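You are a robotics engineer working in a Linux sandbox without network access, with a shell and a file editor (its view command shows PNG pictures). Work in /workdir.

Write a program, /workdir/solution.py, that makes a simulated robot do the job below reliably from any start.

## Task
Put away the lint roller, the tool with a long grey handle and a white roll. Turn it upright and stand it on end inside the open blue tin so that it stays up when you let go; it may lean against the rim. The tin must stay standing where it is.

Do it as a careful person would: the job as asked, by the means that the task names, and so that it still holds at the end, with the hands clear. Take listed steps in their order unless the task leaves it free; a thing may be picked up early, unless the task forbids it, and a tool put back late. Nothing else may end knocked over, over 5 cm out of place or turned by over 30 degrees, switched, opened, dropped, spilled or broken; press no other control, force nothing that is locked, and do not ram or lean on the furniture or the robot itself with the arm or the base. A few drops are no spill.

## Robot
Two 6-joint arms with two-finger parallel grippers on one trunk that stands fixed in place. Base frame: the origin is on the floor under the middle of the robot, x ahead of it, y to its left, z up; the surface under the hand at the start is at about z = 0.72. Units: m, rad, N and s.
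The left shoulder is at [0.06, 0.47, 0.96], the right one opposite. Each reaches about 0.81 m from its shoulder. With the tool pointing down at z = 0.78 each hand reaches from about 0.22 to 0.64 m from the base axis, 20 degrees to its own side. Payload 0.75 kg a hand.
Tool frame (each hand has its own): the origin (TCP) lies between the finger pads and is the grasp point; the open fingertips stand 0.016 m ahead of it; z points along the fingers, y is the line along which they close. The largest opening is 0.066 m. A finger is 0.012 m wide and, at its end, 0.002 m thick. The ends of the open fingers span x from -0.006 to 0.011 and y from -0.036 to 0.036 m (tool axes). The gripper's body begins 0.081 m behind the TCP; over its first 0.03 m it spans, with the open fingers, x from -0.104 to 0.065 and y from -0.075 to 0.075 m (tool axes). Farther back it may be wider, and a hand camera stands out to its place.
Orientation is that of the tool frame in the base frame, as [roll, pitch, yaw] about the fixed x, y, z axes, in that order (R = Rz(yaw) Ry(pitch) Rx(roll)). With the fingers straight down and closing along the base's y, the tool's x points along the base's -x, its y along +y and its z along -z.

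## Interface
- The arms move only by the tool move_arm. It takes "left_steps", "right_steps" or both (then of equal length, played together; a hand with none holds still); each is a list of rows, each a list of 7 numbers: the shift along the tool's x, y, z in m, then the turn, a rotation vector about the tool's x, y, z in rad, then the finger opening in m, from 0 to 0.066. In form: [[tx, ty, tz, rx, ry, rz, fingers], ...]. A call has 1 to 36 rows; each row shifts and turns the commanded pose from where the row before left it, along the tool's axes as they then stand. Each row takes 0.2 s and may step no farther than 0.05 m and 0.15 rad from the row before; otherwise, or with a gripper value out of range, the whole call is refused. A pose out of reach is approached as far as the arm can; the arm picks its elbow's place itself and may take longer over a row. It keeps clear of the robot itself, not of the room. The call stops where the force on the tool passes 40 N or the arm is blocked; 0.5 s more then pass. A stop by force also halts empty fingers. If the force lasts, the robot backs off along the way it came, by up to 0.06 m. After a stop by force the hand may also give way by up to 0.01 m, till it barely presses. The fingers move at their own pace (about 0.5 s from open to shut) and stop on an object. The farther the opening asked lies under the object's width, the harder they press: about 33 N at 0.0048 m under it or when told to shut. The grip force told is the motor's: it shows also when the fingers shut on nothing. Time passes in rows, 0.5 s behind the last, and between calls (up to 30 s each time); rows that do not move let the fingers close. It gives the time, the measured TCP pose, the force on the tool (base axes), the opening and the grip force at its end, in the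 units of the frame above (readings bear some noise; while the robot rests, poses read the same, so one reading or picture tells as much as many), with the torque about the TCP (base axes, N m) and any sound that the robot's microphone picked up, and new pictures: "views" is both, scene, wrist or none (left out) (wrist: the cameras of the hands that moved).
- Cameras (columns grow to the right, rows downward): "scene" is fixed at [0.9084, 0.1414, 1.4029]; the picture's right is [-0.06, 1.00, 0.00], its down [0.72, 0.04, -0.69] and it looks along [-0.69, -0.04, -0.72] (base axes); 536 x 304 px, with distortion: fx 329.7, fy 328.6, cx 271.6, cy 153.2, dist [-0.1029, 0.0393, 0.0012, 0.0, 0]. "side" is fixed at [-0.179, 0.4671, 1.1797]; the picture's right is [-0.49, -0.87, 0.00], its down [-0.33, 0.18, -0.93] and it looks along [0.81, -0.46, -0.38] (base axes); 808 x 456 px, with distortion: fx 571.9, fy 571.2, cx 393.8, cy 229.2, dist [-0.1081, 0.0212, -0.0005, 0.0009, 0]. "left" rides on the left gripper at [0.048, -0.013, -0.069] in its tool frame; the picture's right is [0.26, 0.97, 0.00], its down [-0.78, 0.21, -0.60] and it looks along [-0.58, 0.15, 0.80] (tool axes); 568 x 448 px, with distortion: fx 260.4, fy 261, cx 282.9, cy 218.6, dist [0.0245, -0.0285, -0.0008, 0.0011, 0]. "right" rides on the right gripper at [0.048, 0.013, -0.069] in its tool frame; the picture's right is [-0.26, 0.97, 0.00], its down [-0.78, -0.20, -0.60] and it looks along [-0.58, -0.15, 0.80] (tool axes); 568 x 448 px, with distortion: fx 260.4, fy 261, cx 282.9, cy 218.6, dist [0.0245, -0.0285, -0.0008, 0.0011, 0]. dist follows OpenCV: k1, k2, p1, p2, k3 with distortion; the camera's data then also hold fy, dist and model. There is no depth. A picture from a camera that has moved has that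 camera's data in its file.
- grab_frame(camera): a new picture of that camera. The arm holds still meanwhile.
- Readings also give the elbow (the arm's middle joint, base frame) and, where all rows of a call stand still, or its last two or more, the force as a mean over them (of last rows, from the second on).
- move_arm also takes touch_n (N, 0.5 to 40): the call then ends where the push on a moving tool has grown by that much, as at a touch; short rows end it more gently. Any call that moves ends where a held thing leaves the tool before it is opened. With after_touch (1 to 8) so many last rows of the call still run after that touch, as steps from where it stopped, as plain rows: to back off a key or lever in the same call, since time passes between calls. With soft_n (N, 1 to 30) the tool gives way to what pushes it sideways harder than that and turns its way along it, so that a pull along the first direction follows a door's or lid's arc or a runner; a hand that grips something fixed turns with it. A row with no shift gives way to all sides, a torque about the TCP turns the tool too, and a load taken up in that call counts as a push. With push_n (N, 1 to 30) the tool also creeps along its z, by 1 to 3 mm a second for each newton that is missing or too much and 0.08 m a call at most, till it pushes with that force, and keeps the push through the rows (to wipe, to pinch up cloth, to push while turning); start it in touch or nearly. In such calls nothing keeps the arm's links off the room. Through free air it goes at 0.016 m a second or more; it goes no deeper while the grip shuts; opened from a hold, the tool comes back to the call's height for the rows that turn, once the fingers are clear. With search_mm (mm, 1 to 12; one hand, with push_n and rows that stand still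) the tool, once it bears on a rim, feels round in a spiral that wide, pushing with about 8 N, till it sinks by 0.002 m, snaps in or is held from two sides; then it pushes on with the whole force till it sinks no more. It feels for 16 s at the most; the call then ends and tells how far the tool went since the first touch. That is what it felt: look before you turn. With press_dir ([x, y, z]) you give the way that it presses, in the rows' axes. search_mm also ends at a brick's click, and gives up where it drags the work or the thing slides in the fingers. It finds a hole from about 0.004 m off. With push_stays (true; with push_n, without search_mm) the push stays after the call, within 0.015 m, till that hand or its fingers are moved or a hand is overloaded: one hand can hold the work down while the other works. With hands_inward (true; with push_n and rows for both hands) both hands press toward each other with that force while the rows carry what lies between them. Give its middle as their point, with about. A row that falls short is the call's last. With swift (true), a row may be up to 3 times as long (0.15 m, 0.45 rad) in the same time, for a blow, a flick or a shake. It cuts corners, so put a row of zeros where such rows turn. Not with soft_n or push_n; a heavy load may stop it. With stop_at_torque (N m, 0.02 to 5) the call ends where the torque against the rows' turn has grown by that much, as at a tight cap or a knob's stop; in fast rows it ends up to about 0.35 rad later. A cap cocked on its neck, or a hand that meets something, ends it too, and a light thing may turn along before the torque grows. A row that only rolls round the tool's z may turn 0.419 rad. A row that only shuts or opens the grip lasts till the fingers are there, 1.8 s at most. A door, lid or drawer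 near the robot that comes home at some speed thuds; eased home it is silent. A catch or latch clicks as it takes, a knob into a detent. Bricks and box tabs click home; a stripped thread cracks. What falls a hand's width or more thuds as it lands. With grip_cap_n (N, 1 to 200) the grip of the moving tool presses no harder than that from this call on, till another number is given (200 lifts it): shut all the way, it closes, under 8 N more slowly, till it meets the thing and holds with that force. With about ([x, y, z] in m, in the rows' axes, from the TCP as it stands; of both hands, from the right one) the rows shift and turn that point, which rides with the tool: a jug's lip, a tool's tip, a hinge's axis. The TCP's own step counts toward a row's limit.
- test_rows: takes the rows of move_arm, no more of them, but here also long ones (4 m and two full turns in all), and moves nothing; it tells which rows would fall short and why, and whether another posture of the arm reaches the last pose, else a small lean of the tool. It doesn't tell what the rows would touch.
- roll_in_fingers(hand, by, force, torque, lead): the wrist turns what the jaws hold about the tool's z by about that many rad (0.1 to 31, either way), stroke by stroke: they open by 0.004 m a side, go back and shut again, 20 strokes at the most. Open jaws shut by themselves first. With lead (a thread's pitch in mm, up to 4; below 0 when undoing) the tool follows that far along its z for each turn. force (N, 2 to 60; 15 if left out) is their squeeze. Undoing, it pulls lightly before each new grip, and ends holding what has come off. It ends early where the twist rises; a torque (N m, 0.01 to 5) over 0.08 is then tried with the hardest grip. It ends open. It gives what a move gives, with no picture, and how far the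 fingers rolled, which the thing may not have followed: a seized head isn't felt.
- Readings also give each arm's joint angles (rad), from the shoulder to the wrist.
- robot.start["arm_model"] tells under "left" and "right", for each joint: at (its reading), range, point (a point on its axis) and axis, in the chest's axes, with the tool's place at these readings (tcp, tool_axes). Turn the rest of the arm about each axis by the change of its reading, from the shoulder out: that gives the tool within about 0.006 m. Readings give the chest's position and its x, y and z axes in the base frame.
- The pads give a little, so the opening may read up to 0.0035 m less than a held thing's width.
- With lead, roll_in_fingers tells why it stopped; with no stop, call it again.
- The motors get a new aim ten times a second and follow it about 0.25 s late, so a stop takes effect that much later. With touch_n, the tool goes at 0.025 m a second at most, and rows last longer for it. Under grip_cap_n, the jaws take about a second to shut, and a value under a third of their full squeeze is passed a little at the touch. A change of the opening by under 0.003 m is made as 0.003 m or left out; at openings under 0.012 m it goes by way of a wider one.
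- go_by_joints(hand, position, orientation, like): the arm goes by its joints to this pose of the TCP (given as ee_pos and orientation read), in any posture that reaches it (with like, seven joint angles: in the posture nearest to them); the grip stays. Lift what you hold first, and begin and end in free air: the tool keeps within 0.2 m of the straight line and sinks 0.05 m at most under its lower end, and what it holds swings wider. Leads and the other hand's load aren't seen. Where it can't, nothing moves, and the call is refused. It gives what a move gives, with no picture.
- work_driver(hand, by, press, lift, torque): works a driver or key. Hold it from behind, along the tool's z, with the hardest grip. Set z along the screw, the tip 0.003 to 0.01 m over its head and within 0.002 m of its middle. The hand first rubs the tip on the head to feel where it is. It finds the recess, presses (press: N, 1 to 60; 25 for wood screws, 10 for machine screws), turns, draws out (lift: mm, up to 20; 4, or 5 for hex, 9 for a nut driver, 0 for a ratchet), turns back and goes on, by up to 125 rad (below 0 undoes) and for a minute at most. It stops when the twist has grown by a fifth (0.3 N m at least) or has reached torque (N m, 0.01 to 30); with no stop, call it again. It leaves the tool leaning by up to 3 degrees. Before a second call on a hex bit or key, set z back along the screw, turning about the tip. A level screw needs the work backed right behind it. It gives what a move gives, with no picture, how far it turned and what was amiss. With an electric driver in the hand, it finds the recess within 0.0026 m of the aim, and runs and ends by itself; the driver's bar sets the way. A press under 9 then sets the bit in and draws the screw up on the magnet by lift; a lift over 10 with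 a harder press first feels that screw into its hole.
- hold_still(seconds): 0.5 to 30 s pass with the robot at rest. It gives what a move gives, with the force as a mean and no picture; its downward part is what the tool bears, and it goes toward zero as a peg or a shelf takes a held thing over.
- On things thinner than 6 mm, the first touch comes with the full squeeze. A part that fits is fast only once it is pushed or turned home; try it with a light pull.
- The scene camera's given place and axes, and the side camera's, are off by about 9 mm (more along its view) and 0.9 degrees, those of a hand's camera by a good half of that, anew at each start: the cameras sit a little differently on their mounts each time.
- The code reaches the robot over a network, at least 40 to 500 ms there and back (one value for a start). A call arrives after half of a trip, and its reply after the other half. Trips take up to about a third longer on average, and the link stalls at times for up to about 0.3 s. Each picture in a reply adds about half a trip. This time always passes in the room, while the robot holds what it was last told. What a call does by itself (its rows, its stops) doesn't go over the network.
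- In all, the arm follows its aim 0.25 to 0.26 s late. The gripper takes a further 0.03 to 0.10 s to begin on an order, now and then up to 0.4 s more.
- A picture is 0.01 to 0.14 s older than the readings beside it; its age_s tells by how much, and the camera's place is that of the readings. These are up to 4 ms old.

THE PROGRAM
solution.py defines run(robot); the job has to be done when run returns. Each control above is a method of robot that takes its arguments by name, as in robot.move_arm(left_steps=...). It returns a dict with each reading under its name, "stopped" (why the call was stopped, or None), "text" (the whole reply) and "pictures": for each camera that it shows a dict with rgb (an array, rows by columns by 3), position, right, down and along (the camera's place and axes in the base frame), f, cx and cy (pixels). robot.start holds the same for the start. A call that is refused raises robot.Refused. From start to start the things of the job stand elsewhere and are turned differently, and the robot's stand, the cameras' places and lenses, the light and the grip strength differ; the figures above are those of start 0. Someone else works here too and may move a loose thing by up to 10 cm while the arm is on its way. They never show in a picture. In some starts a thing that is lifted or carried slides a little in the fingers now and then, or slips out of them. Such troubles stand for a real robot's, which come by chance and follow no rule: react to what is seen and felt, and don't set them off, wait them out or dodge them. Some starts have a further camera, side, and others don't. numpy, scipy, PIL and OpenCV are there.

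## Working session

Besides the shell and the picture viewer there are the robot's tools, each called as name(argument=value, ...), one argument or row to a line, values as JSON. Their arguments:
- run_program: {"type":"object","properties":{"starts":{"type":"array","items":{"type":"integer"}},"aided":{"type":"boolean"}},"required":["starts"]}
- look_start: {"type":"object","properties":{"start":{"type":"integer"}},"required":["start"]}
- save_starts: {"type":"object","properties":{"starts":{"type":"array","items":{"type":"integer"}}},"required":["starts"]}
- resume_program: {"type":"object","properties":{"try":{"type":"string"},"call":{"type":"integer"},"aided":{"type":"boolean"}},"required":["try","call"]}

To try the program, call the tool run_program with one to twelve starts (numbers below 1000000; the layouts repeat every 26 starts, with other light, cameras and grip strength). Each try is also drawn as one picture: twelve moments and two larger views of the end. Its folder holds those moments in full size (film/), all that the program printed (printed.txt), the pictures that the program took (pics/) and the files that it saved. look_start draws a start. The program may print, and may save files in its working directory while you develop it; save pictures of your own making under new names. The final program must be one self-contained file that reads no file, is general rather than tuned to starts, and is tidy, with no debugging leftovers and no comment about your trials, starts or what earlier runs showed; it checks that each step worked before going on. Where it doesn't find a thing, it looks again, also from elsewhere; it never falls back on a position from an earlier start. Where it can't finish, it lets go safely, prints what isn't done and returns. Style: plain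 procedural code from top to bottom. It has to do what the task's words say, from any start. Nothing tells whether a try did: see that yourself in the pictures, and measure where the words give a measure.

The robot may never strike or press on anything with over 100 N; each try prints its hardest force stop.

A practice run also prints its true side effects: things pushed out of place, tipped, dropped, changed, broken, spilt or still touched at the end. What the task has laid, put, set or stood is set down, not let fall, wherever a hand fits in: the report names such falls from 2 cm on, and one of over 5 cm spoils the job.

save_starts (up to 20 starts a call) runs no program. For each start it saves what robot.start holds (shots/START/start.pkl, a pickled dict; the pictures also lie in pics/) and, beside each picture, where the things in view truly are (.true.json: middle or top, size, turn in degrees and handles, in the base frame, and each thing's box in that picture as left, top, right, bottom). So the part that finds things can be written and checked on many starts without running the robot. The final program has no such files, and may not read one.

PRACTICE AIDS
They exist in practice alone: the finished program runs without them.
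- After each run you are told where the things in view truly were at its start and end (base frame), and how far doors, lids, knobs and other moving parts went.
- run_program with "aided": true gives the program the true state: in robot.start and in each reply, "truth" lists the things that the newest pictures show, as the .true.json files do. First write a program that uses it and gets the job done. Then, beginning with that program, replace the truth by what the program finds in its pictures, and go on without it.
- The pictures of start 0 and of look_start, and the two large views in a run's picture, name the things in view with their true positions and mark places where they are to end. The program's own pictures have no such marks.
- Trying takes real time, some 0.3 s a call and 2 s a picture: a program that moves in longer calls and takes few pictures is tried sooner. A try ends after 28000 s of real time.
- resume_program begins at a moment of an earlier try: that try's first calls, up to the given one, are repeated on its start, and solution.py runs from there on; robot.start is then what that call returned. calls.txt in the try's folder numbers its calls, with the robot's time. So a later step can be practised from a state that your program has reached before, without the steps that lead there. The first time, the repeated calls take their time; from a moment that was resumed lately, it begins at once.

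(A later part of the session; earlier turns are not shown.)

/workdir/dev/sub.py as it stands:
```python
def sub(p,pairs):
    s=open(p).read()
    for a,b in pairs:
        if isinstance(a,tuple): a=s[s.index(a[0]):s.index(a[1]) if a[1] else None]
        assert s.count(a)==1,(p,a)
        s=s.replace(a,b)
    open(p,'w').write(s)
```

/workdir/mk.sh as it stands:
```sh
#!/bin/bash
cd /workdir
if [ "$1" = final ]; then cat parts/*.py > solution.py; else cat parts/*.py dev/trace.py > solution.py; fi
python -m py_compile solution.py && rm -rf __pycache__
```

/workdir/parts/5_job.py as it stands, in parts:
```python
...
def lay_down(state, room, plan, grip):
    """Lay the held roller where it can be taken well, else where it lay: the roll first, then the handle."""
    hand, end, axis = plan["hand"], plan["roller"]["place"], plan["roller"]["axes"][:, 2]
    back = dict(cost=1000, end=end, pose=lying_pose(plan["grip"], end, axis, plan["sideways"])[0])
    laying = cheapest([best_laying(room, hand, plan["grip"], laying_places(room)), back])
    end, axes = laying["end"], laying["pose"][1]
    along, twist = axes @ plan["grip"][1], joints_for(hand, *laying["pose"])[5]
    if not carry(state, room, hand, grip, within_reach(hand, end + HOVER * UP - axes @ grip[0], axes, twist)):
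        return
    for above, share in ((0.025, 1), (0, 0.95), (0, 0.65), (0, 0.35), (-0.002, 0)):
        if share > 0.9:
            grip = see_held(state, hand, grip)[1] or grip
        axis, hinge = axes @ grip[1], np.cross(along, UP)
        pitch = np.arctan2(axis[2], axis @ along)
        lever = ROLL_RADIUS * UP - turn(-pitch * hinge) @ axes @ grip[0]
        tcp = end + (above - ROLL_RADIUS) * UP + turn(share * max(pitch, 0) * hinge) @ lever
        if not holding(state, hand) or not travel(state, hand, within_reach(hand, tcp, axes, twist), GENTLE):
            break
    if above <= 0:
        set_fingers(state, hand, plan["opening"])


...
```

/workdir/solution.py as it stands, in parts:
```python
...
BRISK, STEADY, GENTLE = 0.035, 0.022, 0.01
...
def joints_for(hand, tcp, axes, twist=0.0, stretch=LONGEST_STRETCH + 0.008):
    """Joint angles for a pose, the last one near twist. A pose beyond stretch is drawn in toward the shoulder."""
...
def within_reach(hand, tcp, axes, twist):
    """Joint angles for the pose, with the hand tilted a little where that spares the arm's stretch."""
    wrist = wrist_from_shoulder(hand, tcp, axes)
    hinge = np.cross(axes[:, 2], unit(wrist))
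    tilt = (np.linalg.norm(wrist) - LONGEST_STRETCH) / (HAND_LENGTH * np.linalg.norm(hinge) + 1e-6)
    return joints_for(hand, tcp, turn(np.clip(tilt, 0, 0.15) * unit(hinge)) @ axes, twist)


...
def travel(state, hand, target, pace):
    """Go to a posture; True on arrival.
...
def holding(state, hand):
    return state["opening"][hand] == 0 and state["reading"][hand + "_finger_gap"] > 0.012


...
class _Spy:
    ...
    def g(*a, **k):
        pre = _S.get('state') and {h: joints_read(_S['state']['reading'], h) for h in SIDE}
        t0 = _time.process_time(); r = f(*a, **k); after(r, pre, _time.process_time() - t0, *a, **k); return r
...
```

View /workdir/dev/z.png

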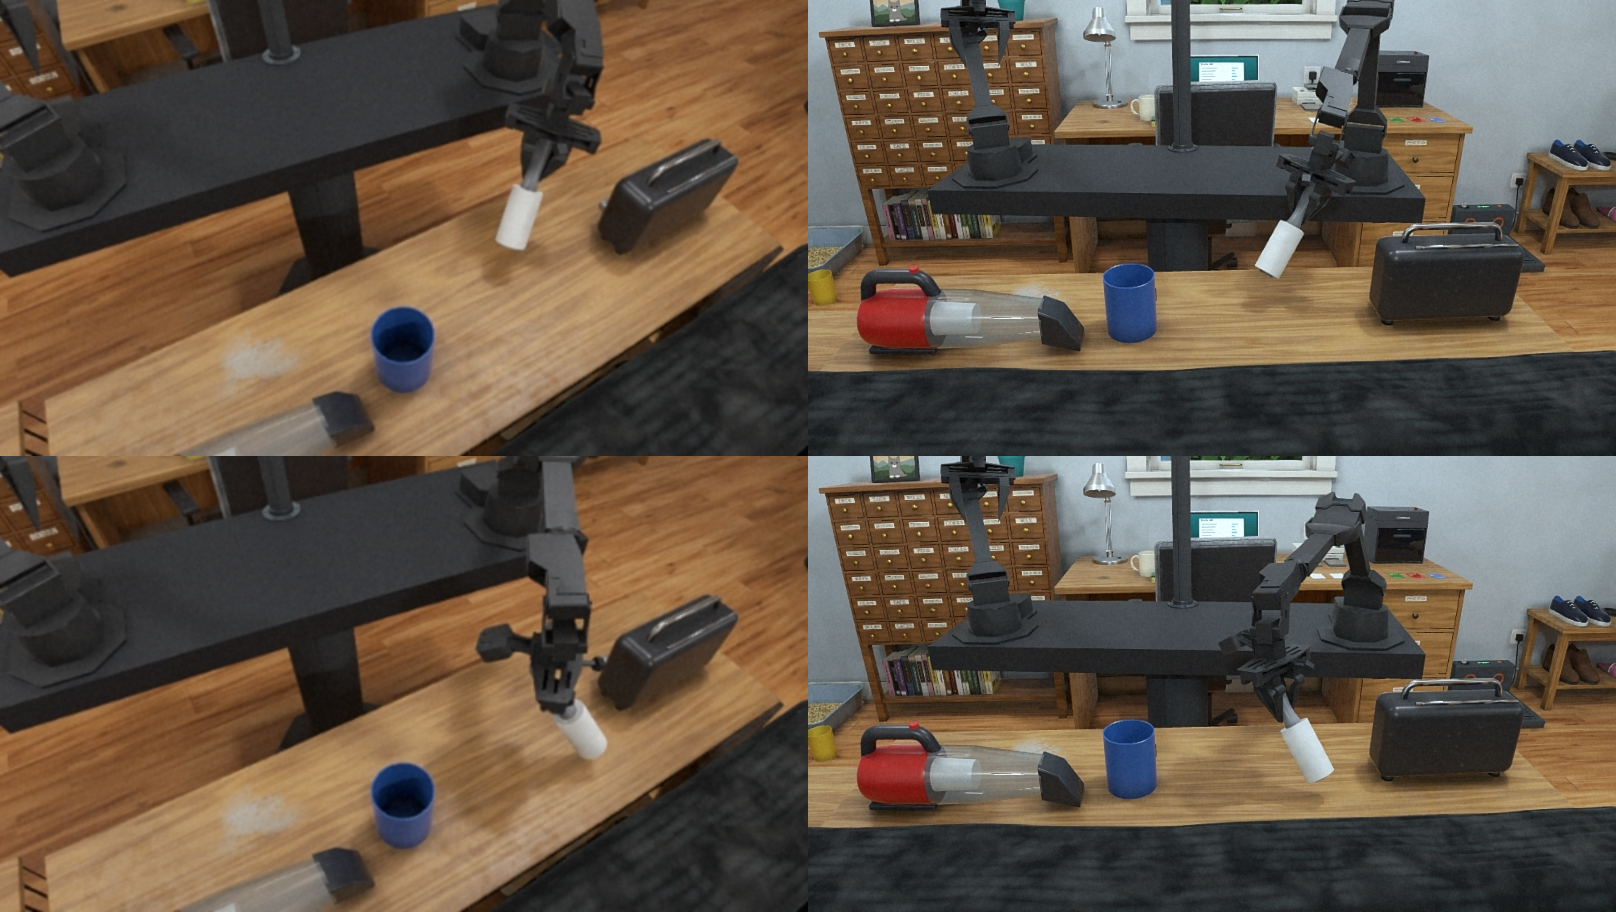

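```bash
cd /workdir && python - <<'E'
import sys; sys.path.insert(0,'dev')
from sub import sub
sub('parts/5_job.py',[('''    end, axes = laying["end"], laying["pose"][1]
    along, twist = axes @ plan["grip"][1], joints_for(hand, *laying["pose"])[5]
''','''    end, (lowest, axes) = laying["end"], laying["pose"]
    along, twist = axes @ plan["grip"][1], joints_for(hand, lowest, axes)[5]
'''),('''        if not holding(state, hand) or not travel(state, hand, within_reach(hand, tcp, axes, twist), GENTLE):
''','''        tcp[2] = max(tcp[2], lowest[2])
        if not holding(state, hand) or not travel(state, hand, within_reach(hand, tcp, axes, twist), GENTLE):
''')])
E
./mk.sh final; python - <<'E'
import ast,re,collections
s=open('/workdir/solution.py').read(); t=ast.parse(s)
names=collections.Counter(n.id for n in ast.walk(t) if isinstance(n,ast.Name) and isinstance(n.ctx,ast.Load))
top=[n.name for n in t.body if isinstance(n,ast.FunctionDef)]+[x.id for n in t.body if isinstance(n,ast.Assign) for g in n.targets for x in ast.walk(g) if isinstance(x,ast.Name)]
print('unused',[n for n in top if not names[n]])
for f in t.body:
    if isinstance(f,ast.FunctionDef):
        loads={n.id for n in ast.walk(f) if isinstance(n,ast.Name) and isinstance(n.ctx,ast.Load)}
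        st={n.id for n in ast.walk(f) if isinstance(n,ast.Name) and isinstance(n.ctx,ast.Store)}|{a.arg for g in ast.walk(f) if isinstance(g,ast.FunctionDef) for a in g.args.args}
        if st-loads-{'_'}: print(f.name,'unused local',st-loads-{'_'})
        if st&set(top): print(f.name,'shadows',st&set(top))
print(len(s.split('\n')),'lines; long:',[(i+1,len(l)) for i,l in enumerate(s.split('\n')) if len(l)>120])
E
sed -n '/- the job/,$p' solution.py
```

```text
unused ['run']
colour_maps shadows {'level'}
hand_view shadows {'mount_error'}
hidden_by shadows {'level'}
likeness shadows {'spots'}
fit_found shadows {'shift'}
joints_for shadows {'rest'}
1095 lines; long: [(43, 121), (417, 122), (666, 124), (684, 124), (699, 121), (704, 123), (707, 122), (761, 121), (846, 122), (860, 121), (929, 122)]
# ---------------------------------------------------------------- the job

def grasp_posture(plan, roller, error, above):
    """The posture so far above the planned grasp, allowing for the error of the tool's read pose."""
    (tcp, axes), toward = lying_pose(plan["grip"], roller["place"], roller["axes"][:, 2], plan["sideways"])
    return within_reach(plan["hand"], tcp - above * toward - error[:3], turn(-error[3:]) @ axes, plan["twist"])


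def displacement(roller, earlier):
    return np.linalg.norm(roller_balls(roller["place"], roller["axes"][:, 2])
                          - roller_balls(earlier["place"], earlier["axes"][:, 2]), axis=1).max()


def take_roller(state, room, plan):
    """Come down on the roller step by step, looking each time, and shut the fingers; True if they hold it."""
    hand, roller, error, height_errors = plan["hand"], plan["roller"], np.zeros(6), []
    over = waypoint(room, hand, grasp_posture(plan, roller, error, HOVER), joints_read(state["reading"], hand))
    if not travel(state, hand, over, BRISK):
        return False
    # A tilted hand can go the last bit only once its lower finger has come in.
    steps = [HOVER, 0.028, 0.002 + 0.01 * abs(np.tan(plan["sideways"]))]
    for _ in range(9):
        if not travel(state, hand, grasp_posture(plan, roller, error, steps[0]), STEADY if steps[0] == HOVER else GENTLE):
            return False
        roller, error = see_lying(state, hand, roller)
        if not roller or displacement(roller, plan["roller"]) > 0.025:
            print("The roller is not where it was; looking for it again.")
            return False
        height_errors.append(error[2])
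        error[2] = np.mean(height_errors)
        tcp, axes, _ = arm_pose(hand, grasp_posture(plan, roller, error, steps[0]))
        along, aside, deeper = np.abs((tcp - tool_read(state["reading"], hand)[0]) @ axes)
        if max(0.6 * along, aside, deeper) < 0.004 + 0.15 * steps[0]:
            steps.pop(0)
            set_fingers(state, hand, plan["opening"] if steps else plan["width"] + 0.008)
        if not steps:
            travel(state, hand, grasp_posture(plan, roller, error, 0), GENTLE)
            set_fingers(state, hand, 0)
            return holding(state, hand) and state["reading"][hand + "_finger_gap"] < plan["width"] + 0.009
    return False


def lift_roller(state, hand, grip):
    """Raise the hand till the roller is seen to hang free; gives the grip as it is then."""
    for _ in range(3):
        if not shift(state, hand, 0.06 * UP):
            break
        grip = see_held(state, hand, grip)[1] or grip
        if held_pose(tool_read(state["reading"], hand), grip)[0][2] > TABLE_Z + ROLL_RADIUS + 0.015:
            break
    return grip


def carry(state, room, hand, grip, posture):
    """Bring the held roller to a posture by a clear way; True if it arrives in the fingers."""
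    over = waypoint(room, hand, joints_read(state["reading"], hand), posture, grip)
    return travel(state, hand, over, STEADY) and travel(state, hand, posture, STEADY) and holding(state, hand)


def lay_down(state, room, plan, grip):
    """Lay the held roller where it can be taken well, else where it lay: the roll first, then the handle."""
    hand, end, axis = plan["hand"], plan["roller"]["place"], plan["roller"]["axes"][:, 2]
    back = dict(cost=1000, end=end, pose=lying_pose(plan["grip"], end, axis, plan["sideways"])[0])
    laying = cheapest([best_laying(room, hand, plan["grip"], laying_places(room)), back])
    end, (lowest, axes) = laying["end"], laying["pose"]
    along, twist = axes @ plan["grip"][1], joints_for(hand, lowest, axes)[5]
    if not carry(state, room, hand, grip, within_reach(hand, end + HOVER * UP - axes @ grip[0], axes, twist)):
        return
    for above, share in ((0.025, 1), (0, 0.95), (0, 0.65), (0, 0.35), (-0.002, 0)):
        if share > 0.9:
            grip = see_held(state, hand, grip)[1] or grip
        axis, hinge = axes @ grip[1], np.cross(along, UP)
        pitch = np.arctan2(axis[2], axis @ along)
        lever = ROLL_RADIUS * UP - turn(-pitch * hinge) @ axes @ grip[0]
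        tcp = end + (above - ROLL_RADIUS) * UP + turn(share * max(pitch, 0) * hinge) @ lever
        tcp[2] = max(tcp[2], lowest[2])
        if not holding(state, hand) or not travel(state, hand, within_reach(hand, tcp, axes, twist), GENTLE):
            break
    if above <= 0:
        set_fingers(state, hand, plan["opening"])


def let_go_safely(state, room, plan, grip):
    """Lay the roller down if it is still held; failing that, lower it on to the table where it is."""
    hand = plan["hand"]
    for _ in range(3):
        if holding(state, hand):
            rest(state, OTHER[hand], REST_SWING)
            lay_down(state, room, plan, grip)
    if holding(state, hand):
        balls = roller_balls(*held_pose(tool_read(state["reading"], hand), grip))
        shift(state, hand, (TABLE_Z - (balls[:, 2] - balls[:, 3]).min()) * UP)


def standing_posture(room, hand, grip, height, lean):
    return joints_for(hand, *standing_pose(hand, grip, room["foot"], height, lean))


def stand_in_tin(state, room, hand, grip):
    """Turn the held roller upright over the tin, lower it by what the cameras show, and let it go on the floor."""
    cost, lean = standing_cost(room, hand, grip)
    over = raised(hand, standing_posture(room, hand, grip, CARRY_HEIGHT, lean), 0)
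    if cost > HOPELESS or not carry(state, room, hand, grip, over):
        return grip
    distances, height, landings = itertools.cycle((0.25, 0.2, 0.3)), CARRY_HEIGHT, 0
    travel(state, OTHER[hand], watching_posture(OTHER[hand], room["foot"], next(distances)), BRISK)
    for _ in range(16):
        tin, seen = see_held(state, hand, grip, 100 if height > TIN_HEIGHT else 30)
        if not holding(state, hand):
            return grip
        if tin:
            room["foot"], grip = tin["place"], seen
        elif height > TIN_HEIGHT:
            travel(state, OTHER[hand], watching_posture(OTHER[hand], room["foot"], next(distances)), BRISK)
            continue
        end, axis = held_pose(tool_read(state["reading"], hand), grip)
        height = end[2] - room["foot"][2]
        if height > TIN_HEIGHT:
            cost, lean = standing_cost(room, hand, grip, lean)
            if cost > HOPELESS:
                return grip
        wanted = held_pose(standing_pose(hand, grip, room["foot"], height, lean), grip)
        miss = np.abs(roller_balls(end, axis) - roller_balls(*wanted))[:3, :2].max()
        if miss < 0.025 and height < TIN_FLOOR + 0.007 * (1 + min(landings, 2)) and landings:
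            set_fingers(state, hand, OPEN)
            room["top"] = ROLLER_LENGTH
            return grip
        if height > TIN_HEIGHT + 0.01:
            height = ENTRY_HEIGHT if miss > 0.006 or height > ENTRY_HEIGHT + 0.015 else height - 0.05
        elif miss < 0.025 and landings < 4:
            height = max(height - 0.05 * (miss < 0.01), TIN_FLOOR - 0.001)
            landings += height < TIN_FLOOR
        else:
            shift(state, hand, (CARRY_HEIGHT - height) * UP)
            height, landings = CARRY_HEIGHT, 0
            continue
        travel(state, hand, standing_posture(room, hand, grip, height, lean), GENTLE)
    shift(state, hand, (CARRY_HEIGHT - height) * UP)
    return grip


def withdraw(state, room, hand):
    """Draw the open hand back along its fingers, then up and away to its resting place."""
    for _ in range(2):
        if shift(state, hand, -0.09 * tool_read(state["reading"], hand)[1][:, 2]):
            break
    state["opening"][hand] = OPEN
    over = waypoint(room, hand, joints_read(state["reading"], hand), resting_posture(hand, REST_SWING))
    travel(state, hand, over, STEADY)
    rest(state, hand, REST_SWING)


def run(robot):
    start = robot.start
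    state = dict(robot=robot, reading=start, mount={}, stops=0, opening={hand: OPEN for hand in SIDE},
                 aim={hand: joints_read(start, hand) for hand in SIDE},
                 fixed=[camera for camera in start["pictures"] if camera not in SIDE])
    for hand in SIDE:
        calibrate(state, hand, start["pictures"][hand])
    plans = []
    while True:
        if not all([rest(state, hand, REST_SWING) for hand in SIDE]):
            print("Not done: an arm cannot be drawn back.")
            return
        views, tin, roller = survey(state)
        if not tin or not roller:
            print("Not done: I cannot find the", "lint roller." if tin else "blue tin.")
            return
        if stands_in(roller, tin):
            print("The lint roller stands in the tin.")
            return
        if len(plans) == MOST_ATTEMPTS:
            print("Not done: the lint roller is still not in the tin.")
            return
        room = room_map(views, roller, tin, min(state["stops"], 3))
        plan = make_plan(room, roller, [plan for plan in plans if displacement(roller, plan["roller"]) < 0.025])
        if plan["cost"] == np.inf:
            print("Not done: the lint roller or the tin is out of reach.")
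            return
        plans.append(plan)
        hand, grip = plan["hand"], plan["grip"]
        if take_roller(state, room, plan):
            grip = lift_roller(state, hand, grip)
            if holding(state, hand) and plan["direct"]:
                grip = stand_in_tin(state, room, hand, grip)
            let_go_safely(state, room, plan, grip)
        set_fingers(state, hand, state["opening"][hand] or plan["opening"])
        withdraw(state, room, hand)
```

```bash
cd /workdir && cat mk.sh && sed -n 1,420p solution.py
```

```text
#!/bin/bash
cd /workdir
if [ "$1" = final ]; then cat parts/*.py > solution.py; else cat parts/*.py dev/trace.py > solution.py; fi
python -m py_compile solution.py && rm -rf __pycache__
"""Stand the lint roller, roll down, in the open blue tin.

Outline models of the roller and the tin are fitted to the pictures together with the errors of
the cameras. One hand takes the roller by its handle and turns it upright; the other hand's camera
watches from the side while the roll is lined up with the tin, lowered and let go.
"""
import itertools

import cv2
import numpy as np
from scipy import ndimage
from scipy.spatial.transform import Rotation

UP = np.array([0.0, 0.0, 1.0])
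TABLE_Z = 0.72
TABLE_NEAR_EDGE = 0.325

TIN_RADIUS = 0.044
TIN_HEIGHT = 0.11
TIN_FLOOR = 0.004

# Stations along the roller run from the end of the roll to the tip of the handle.
ROLLER_LENGTH = 0.224
ROLL_RADIUS = 0.0255
ROLL_SPAN = (0.004, 0.104)
# The handle is flattened: each station has its largest and its smallest radius.
HANDLE = [(0.107, 0.0145, 0.0145), (0.12, 0.0115, 0.0105), (0.132, 0.0104, 0.0085), (0.145, 0.011, 0.0085),
          (0.168, 0.0135, 0.0095), (0.19, 0.0135, 0.0095), (0.205, 0.0125, 0.009), (0.215, 0.0106, 0.008),
          (0.221, 0.0068, 0.006), (ROLLER_LENGTH, 0.0, 0.0)]
# The fingers hold the handle best by its waist, which is also nearest to the weight of the roll.
WAIST = 0.132

OPEN = 0.066
# Edges of an open finger that its hand's camera sees against the background, and a point within them.
FINGER_EDGES = [((-0.0019, 0.033, 0.016), (0.0078, 0.033, 0.016)),
                ((-0.0019, 0.033, 0.016), (-0.009, 0.0349, -0.004)),
                ((0.0078, 0.0353, 0.016), (0.0119, 0.0439, -0.004))]
FINGER_CORE = np.array([0.003, 0.035, 0.0])
# The hand, without its fingertips, as balls (x, y, z, radius) in the tool's frame.
HAND_BALLS = np.array([(0.0, y, -0.022, 0.013) for y in (-0.036, 0.036)] + [(0.011, 0, -0.044, 0.011)]
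                      + [(x, y, -0.058, 0.015) for x in (-0.017, 0.017) for y in (-0.046, 0.046)]
                      + [(x, y, -0.097, 0.019) for x in (-0.016, 0.016) for y in (-0.065, -0.022, 0.022, 0.065)]
                      + [(0.049, 0, -0.075, 0.02), (-0.08, 0, -0.118, 0.032), (0, 0, -0.145, 0.035), (0, 0, -0.2, 0.04)])

SIDE = {"left": 1, "right": -1}
OTHER = {"left": "right", "right": "left"}
SHOULDER = {hand: np.array([0.06, 0.47 * side, 0.96]) for hand, side in SIDE.items()}
UPPER_ARM = np.array([0.0595, 0.0, 0.3])
FOREARM = 0.3
HAND_LENGTH = 0.2
JOINTS_LOW = np.array([-3.0, -1.75, 0.3, -3.0, -1.78, -3.01])
JOINTS_HIGH = np.array([3.0, 1.19, 2.9, 3.0, 2.15, 3.01])
# From shoulder to wrist. Much farther out, the joints' friction reads as a force that stops the arm.
EASY_STRETCH, LONGEST_STRETCH = 0.56, 0.578
STRAIGHT_ELBOW, SLACK_ELBOW = 0.9, 1.05
# By how much a joint's command has to lead it, against friction and weight, to raise or lower its angle.
LEAD_UP = np.array([0.003, 0.005, 0.007, 0.003, 0.003, 0.004])
LEAD_DOWN = np.array([-0.003, -0.036, -0.01, -0.004, -0.007, -0.004])
LEAD_LOW = np.array([-0.004, -0.08, -0.05, -0.005, -0.04, -0.005])
LEAD_HIGH = np.array([0.004, 0.035, 0.04, 0.005, 0.04, 0.005])
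BEARS_WEIGHT = np.array([False, True, True, False, True, False])
# The tool's longest step in a row.
BRISK, STEADY, GENTLE = 0.035, 0.022, 0.01

MOST_ATTEMPTS = 9
REST_SWING = 0.5
HOVER = 0.065
# Heights of the roll's end over the foot of the tin.
ENTRY_HEIGHT = TIN_HEIGHT + 0.025
CARRY_HEIGHT = TIN_HEIGHT + 0.055


# ---------------------------------------------------------------- geometry

def unit(vector):
    vector = np.asarray(vector, float)
    return vector / (np.linalg.norm(vector, axis=-1, keepdims=True) + 1e-12)


def turn(rotation_vector):
    return cv2.Rodrigues(np.asarray(rotation_vector, float))[0]


def heading(angle):
    return np.array([np.cos(angle), np.sin(angle), 0.0])


def level(vector):
    return unit(np.asarray(vector) * [1, 1, 0])


def frame(axis, toward):
    """Axes, as columns, with z along axis and x as near to toward as it can be."""
    z = unit(axis)
    y = unit(np.cross(z, toward))
    return np.column_stack([np.cross(y, z), y, z])


# ---------------------------------------------------------------- pictures

def body(place, axes, doubt, pivot=(0, 0, 0), **more):
    """A rigid thing to be fitted. Doubt holds the spreads of its shift and of its turn about pivot."""
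    return dict(place=np.array(place, float), axes=np.array(axes, float), doubt=np.array(doubt, float),
                pivot=np.array(pivot, float), moved=np.zeros(6), **more)


def pivot_of(thing):
    return thing["place"] + thing["axes"] @ thing["pivot"]


def nudge(thing, step):
    pivot = pivot_of(thing) + step[:3]
    thing["axes"] = turn(step[3:]) @ thing["axes"]
    thing["place"] = pivot - thing["axes"] @ thing["pivot"]
    thing["moved"] = thing["moved"] + step


def colour_maps(picture):
    """How much each pixel looks like the tin, the roller, the roll, a finger or bare wood."""
    def above(values, level, width):
        return np.clip((values - level) / width + 0.5, 0, 1).astype(np.float32)

    rgb = cv2.GaussianBlur(picture["rgb"].astype(np.float32), (0, 0), 0.6)
    tone = np.log((rgb[..., 2] + 5) / (rgb[..., 0] + 5))
    light = rgb.mean(2)
    woody = (tone < -0.45) & (light > 60)
    grey = (np.abs(tone + 0.1) < 0.3) & (light > 25)
    light /= np.median(light[woody]) if woody.any() else 130
    blueness = np.log((rgb[..., 2] + 5) / (rgb[..., 1] + 5)) - 0.1 * tone
    blueness -= np.median(blueness[grey]) if grey.any() else 0
    blue = above(blueness, 0.17, 0.07) * (tone > -0.25)
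    pale = above(tone, -0.37, 0.16) * (1 - blue) * above(light, 0.6, 0.2)
    wood = (tone < -0.45) & (light > 0.65) & (rgb[..., 1] > 0.45 * rgb[..., 0])
    return dict(rgb=rgb, blue=blue, pale=pale, white=pale * above(light, 0.95, 0.4),
                dark=1 - above(light, 0.55, 0.2), wood=ndimage.minimum_filter(wood, 3))


def camera_axes(picture):
    return np.column_stack([picture["right"], picture["down"], picture["along"]])


def fixed_view(picture):
    return body(picture["position"], camera_axes(picture), [0.006] * 3 + [0.01] * 3,
                picture=picture, maps=colour_maps(picture), slack=2)


def hand_view(picture, tool, mount_error):
    """The view of a hand's camera, whose doubt is that of the tool's read pose."""
    tcp, tool_axes = tool
    place = picture["position"] + tool_axes @ mount_error[:3]
    axes = turn(tool_axes @ mount_error[3:]) @ camera_axes(picture)
    return body(place, axes, [0.005] * 3 + [0.045] * 3, (tcp - place) @ axes,
                picture=picture, maps=colour_maps(picture), slack=8)


def project(view, points):
    """Pixels of points, and whether they are in the picture."""
    lens = view["picture"]
    local = (points - view["place"]) @ view["axes"]
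    depth = np.maximum(local[..., 2], 1e-3)
    x, y = np.clip(local[..., 0] / depth, -1.4, 1.4), np.clip(local[..., 1] / depth, -1.1, 1.1)
    k1, k2, p1, p2, k3 = lens.get("dist", np.zeros(5))
    rr = x * x + y * y
    gain = 1 + rr * (k1 + rr * (k2 + rr * k3))
    u = lens["f"] * (x * gain + 2 * p1 * x * y + p2 * (rr + 2 * x * x)) + lens["cx"]
    v = lens.get("fy", lens["f"]) * (y * gain + p1 * (rr + 2 * y * y) + 2 * p2 * x * y) + lens["cy"]
    rows, columns = lens["rgb"].shape[:2]
    inside = (local[..., 2] > 0.01) & (u > 0) & (u < columns - 1) & (v > 0) & (v < rows - 1)
    return np.stack([u, v], -1), inside


def colour_at(view, colour, points):
    """The colour map at the points' pixels, and 0 outside the picture."""
    pixels, inside = project(view, points)
    pixels = np.rint(pixels * inside[..., None]).astype(int)
    return view["maps"][colour][pixels[..., 1], pixels[..., 0]] * inside


# ---------------------------------------------------------------- outline fitting

LYING_DOUBT = [0.05, 0.05, 0.001, 0.02, 0.02, 0.5]
FREE_DOUBT = [0.008, 0.008, 0.008, 0.15, 0.15, 0.15]


def tin_model(foot):
    return body(foot, np.eye(3), [0.05, 0.05, 0.001, 0.004, 0.004, 0.004], colour="blue",
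                wall=(TIN_RADIUS, 0.0, TIN_HEIGHT), profile=[])


def roller_model(end, axis, doubt):
    return body(end, frame(axis, [0.3, 0.2, 0.5]), doubt, [0, 0, WAIST], colour="pale",
                wall=(ROLL_RADIUS, *ROLL_SPAN), profile=HANDLE)


def round_outline(thing, eye):
    """The outline of a round solid seen from eye: points, outward normals, and how far it is flattened there."""
    axis = thing["axes"][:, 2]
    axes = frame(axis, eye - thing["place"])
    away, _, height = (eye - thing["place"]) @ axes
    radius, low, high = thing["wall"]
    rows = []
    for profile in ([(low, radius, radius), (high, radius, radius)], thing["profile"]):
        for start, stop in zip(np.array(profile), np.array(profile[1:])):
            length, growth, _ = stop - start
            count = int(np.ceil(np.hypot(length, growth) / 0.005))
            for s, r, least in np.linspace(start, stop, 2 * count + 1)[1::2]:
                cos = (r + growth / length * (height - s)) / away
                for sin in np.sqrt(1 - cos * cos) * np.array([1, -1]) if abs(cos) < 1 else []:
                    rows.append([r * cos, r * sin, s, cos, sin, -growth / length, r - least])
    for s, outward in ((low, -1), (high, 1)):
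        for angle in np.linspace(0, 2 * np.pi, 40, endpoint=False):
            cos, sin = np.cos(angle), np.sin(angle)
            side_faces, end_faces = away * cos - radius, outward * (height - s)
            if side_faces * end_faces < 0:
                rows.append([radius * cos, radius * sin, s, cos, sin, outward * abs(side_faces / end_faces), 0])
    rows = np.array(rows)
    return thing["place"] + rows[:, :3] @ axes.T, unit(rows[:, 3:6]) @ axes.T, rows[:, 6]


def finger_outline(eye):
    """The same for the ends of the open fingers, in the tool's frame."""
    points, normals = [], []
    for side in (1, -1):
        flip = np.array([1, side, 1])
        for start, stop in FINGER_EDGES:
            line = np.linspace(start, stop, 12) * flip
            normal = unit(np.cross(line[-1] - line[0], line[0] - eye))
            points.append(line[1:-1])
            normals += [normal * np.sign(normal @ (line[0] - FINGER_CORE * flip))] * 10
    return np.vstack(points), np.array(normals), np.zeros(len(normals))


def hidden_by(thing, points, eye):
    """Whether the thing's cylinder wall stands between the points and eye."""
    radius, low, high = thing["wall"]
    start, ray = (points - thing["place"]) @ thing["axes"], unit(eye - points) @ thing["axes"]
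    a = (ray[:, :2] ** 2).sum(1) + 1e-9
    b = (start[:, :2] * ray[:, :2]).sum(1)
    square = b * b - a * ((start[:, :2] ** 2).sum(1) - (radius - 0.001) ** 2)
    hidden = np.zeros(len(points), bool)
    for sign in (1, -1):
        way = (sign * np.sqrt(np.maximum(square, 0)) - b) / a
        level = start[:, 2] + way * ray[:, 2]
        hidden |= (square > 0) & (way > 0.002) & (level > low) & (level < high)
    return hidden


def find_edges(view, colour, points, normals, reach):
    """How far out along each normal the colour ends, how clear that edge is, and a pixel's size there."""
    pixels, _ = project(view, points)
    way = project(view, points + 0.001 * normals)[0] - pixels
    pixel = 0.001 / np.maximum(np.linalg.norm(way, axis=1), 0.05)
    offsets = np.maximum(0.5 * pixel, reach / 12)[:, None] * np.arange(-20, 21)
    lines = (pixels[:, None] + offsets[..., None] * way[:, None] / 0.001).astype(np.float32)

    def along(image):
        return cv2.remap(image, lines, None, cv2.INTER_LINEAR, borderMode=cv2.BORDER_REPLICATE)

    fall = ndimage.correlate1d(along(view["maps"][colour]), np.array([0, 1, 1, 1, 0, 0, 0, -1, -1, -1, 0]) / 3, axis=1)
    liking = np.exp(-0.5 * (offsets / np.maximum(reach, 2 * pixel)[:, None]) ** 2)
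    best = (fall * liking).argmax(1)
    change = (np.gradient(along(view["maps"]["rgb"]), axis=1) ** 2).sum(2) + 1e-6
    near = change ** 2 * (np.abs(np.arange(41) - best[:, None]) <= 4)
    return (near * offsets).sum(1) / near.sum(1), fall[np.arange(len(best)), best], pixel


def fit(views, things, hints=None):
    """Move things and cameras till the outlines lie on the pictures' edges.

    hints maps (view number, thing number) to the shift at which that view shows the thing. Each
    such pair has two unknowns of its own: the blur of its edges and how flat the thing looks. Each
    thing gets "seen": for each view, the number of outline points that lie on an edge.
    """
    bodies = views + things
    pairs = list(itertools.product(range(len(views)), range(len(things))))
    first = 6 * len(bodies)
    looks = np.zeros((len(pairs), 2))
    prior = np.concatenate([b["doubt"] for b in bodies] + [[0.4, 0.3]] * len(pairs)) ** -2.0
    reaches = [0.012, 0.012, 0.012, 0.008, 0.008, 0.005, 0.005, 0.003, 0.002, 0.002]
    for reach in ([None] if hints else []) + reaches:
        matrix = np.diag(prior)
        pull = -prior * np.concatenate([b["moved"] for b in bodies] + list(looks))
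        for thing in things:
            thing["seen"] = np.zeros(len(views))
        for number, (v, t) in enumerate(pairs):
            view, thing = views[v], things[t]
            if hints is not None and (v, t) not in hints:
                continue
            eye = view["place"]
            points, normals, flat = round_outline(thing, eye) if "wall" in thing else finger_outline(eye)
            points = points - (0.4 + looks[number, 1]) * flat[:, None] * normals
            shown = project(view, points)[1]
            for other in things:
                if "wall" in other:
                    shown &= ~hidden_by(other, points, eye)
            points, normals, flat = points[shown], normals[shown], flat[shown]
            if len(points) < 8:
                continue
            if reach is None:
                miss, pixel = normals @ hints[v, t], np.full(len(points), 0.002)
                weight = np.full(len(points), 0.008 ** -2)
            else:
                miss, clear, pixel = find_edges(view, thing["colour"], points, normals, reach)
                spread = np.maximum(pixel, reach / 3)
                weight = (clear > 0.4) / (1 + (miss / spread) ** 2) ** 2 / spread ** 2
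                thing["seen"][v] = ((clear > 0.4) & (np.abs(miss) < np.maximum(1.5 * pixel, 0.001))).sum()
            slopes = np.zeros((len(points), len(prior)))
            for index, sign in ((v, -1), (len(views) + t, 1)):
                lever = np.cross(points - pivot_of(bodies[index]), normals)
                slopes[:, 6 * index:6 * index + 6] = sign * np.hstack([normals, lever])
            slopes[:, first + 2 * number:first + 2 * number + 2] = np.c_[pixel, -flat]
            matrix += slopes.T @ (slopes * weight[:, None])
            pull += slopes.T @ (weight * miss)
        step = np.linalg.solve(matrix, pull)
        for index, b in enumerate(bodies):
            nudge(b, step[6 * index:6 * index + 6])
        looks[:, 1] = np.clip(looks[:, 1] + step[first + 1::2], -0.7, 0.9)


def mount_error(picture, tool):
    """The shift and turn of a hand's camera on its mount, from the open fingers; None if they are unclear."""
    tcp, tool_axes = tool
    view = body((picture["position"] - tcp) @ tool_axes, tool_axes.T @ camera_axes(picture),
                [0.004] * 3 + [0.006] * 3, picture=picture, maps=colour_maps(picture))
    fingers = body([0, 0, 0], np.eye(3), [1e-5] * 6, colour="dark")
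    fit([view], [fingers])
    return view["moved"] if fingers["seen"][0] >= 50 else None


# ---------------------------------------------------------------- searching

def likeness(view, probes, origins, axes):
    """How well a view shows a solid at each of these places.

    A probe is a colour, a weight and spots (station, sideways, toward the camera).
    """
    side = unit(np.cross(axes, view["place"] - origins))
    basis = np.stack([np.broadcast_to(axes, side.shape), side, np.cross(side, axes)], -2)
    return sum(weight * colour_at(view, colour, origins[..., None, :] + np.array(spots) @ basis).mean(-1)
               for colour, weight, spots in probes)


def spots(stations, sideways):
    return [(s, a, 0.0) for s in stations for a in sideways]


TIN_PROBES = [("blue", 0.6, spots((0.02, 0.055, 0.09), (-0.034, 0, 0.034))),
              ("blue", 0.4, [(0.0, 0, 0.033), (TIN_HEIGHT, 0, -0.033)]),
              ("blue", -0.7, spots((0.02, 0.055, 0.09), (-0.058, 0.058))),
              ("blue", -0.5, [(-0.006, 0, 0.058), (TIN_HEIGHT + 0.006, 0, -0.058)])]
ROLLER_PROBES = [("white", 0.55, spots((0.012, 0.04, 0.068, 0.096), (-0.016, 0, 0.016))),
                 ("pale", 0.45, spots((0.125, 0.145, 0.165, 0.185, 0.205), (0,))),
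                 ("pale", -0.6, spots((0.015, 0.055, 0.095), (-0.038, 0.038)) + spots((-0.035,), (0,))),
                 ("pale", -0.6, spots((0.15, 0.175, 0.2), (-0.025, 0.025)) + spots((0.24,), (0,)))]
GRID = np.stack(np.meshgrid(np.arange(0.2, 0.9, 0.01), np.arange(-0.55, 0.7, 0.01), [0.0], indexing="ij"), -1)[:, :, 0]
YAWS = np.radians(np.arange(0, 360, 10))


def agreed_cell(views, scores):
    """The cell (x, y, way) that the views agree on, their vote, and each view's own cell near it."""
    widened = [ndimage.maximum_filter(score, (2 * view["slack"] + 1,) * 2 + (3,), mode=("constant", "constant", "wrap"))
               for view, score in zip(views, scores)]
    votes = sum(np.maximum(score - 0.4, 0) for score in widened) + 0.05 * sum(np.maximum(s, 0) for s in scores)
    cell = np.unravel_index(votes.argmax(), votes.shape)
    own = {}
    for v, (score, wide) in enumerate(zip(scores, widened)):
        if wide[cell] > 0.5:
            peaks = np.argwhere(score == wide[cell])
            own[v] = tuple(peaks[np.abs(peaks[:, :2] - cell[:2]).max(1).argmin()])
    return cell, own


def search_tin(views):
    """The standing tin and the shift at which each view shows it, or None."""
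    feet = GRID + TABLE_Z * UP
    cell, own = agreed_cell(views, [likeness(view, TIN_PROBES, feet, UP)[..., None] for view in views])
    shifts = {v: feet[c[:2]] - feet[cell[:2]] for v, c in own.items()}
    return (tin_model(feet[cell[:2]]), shifts) if own else None


def search_lying_roller(views):
    """The roller on the table and the shift at which each view shows it, or None."""
    middles = GRID + (TABLE_Z + ROLL_RADIUS) * UP
    axes = np.array([heading(yaw) for yaw in YAWS])
    scores = []
    for view in views:
        score = np.zeros(GRID.shape[:2] + YAWS.shape)
        pale = ndimage.maximum_filter(colour_at(view, "pale", middles), 3) > 0.5
        score[pale] = likeness(view, ROLLER_PROBES, middles[pale][:, None] - 0.09 * axes, axes)
        scores.append(score)
    cell, own = agreed_cell(views, scores)
    shifts = {v: middles[c[:2]] - middles[cell[:2]] for v, c in own.items()}
    axis = axes[cell[2]]
    return (roller_model(middles[cell[:2]] - 0.09 * axis, axis, LYING_DOUBT), shifts) if own else None


def search_roller_near(views, roller):
    """The same for a roller that lies about where it was seen before."""
    end, axis = roller["place"], roller["axes"][:, 2]
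    shifts = {}
    for v, view in enumerate(views):
        steps = np.arange(-0.024, 0.025, 0.004)
        grid = np.array(list(itertools.product(steps, steps, [0.0])))
        score = likeness(view, ROLLER_PROBES, end + grid, axis) - np.linalg.norm(grid, axis=1)
        if score.max() > 0.25:
            shifts[v] = grid[ndimage.uniform_filter(score.reshape(len(steps), -1), 3).argmax()]
    return (roller_model(end, axis, LYING_DOUBT), shifts) if shifts else None


def likeliest_roller(views, ends, axes, penalty):
    """The roller at the one of these places that the views show best."""
    best = (sum(likeness(view, ROLLER_PROBES, ends, axes) for view in views) - penalty).argmax()
    return roller_model(ends[best], axes[best], FREE_DOUBT)


def search_held_roller(views, tool, grip, swivel, drift):
    """The roller in the fingers, where it may have slid or swivelled, as the tool may have drifted from its read pose."""
    across = unit(np.cross(grip[1], [0, 1, 0]))
    turns = np.array([[0, angle, 0] + twist * across
                      for angle in np.arange(-swivel, swivel + 0.01, 0.06) for twist in np.arange(-0.12, 0.13, 0.06)])
```

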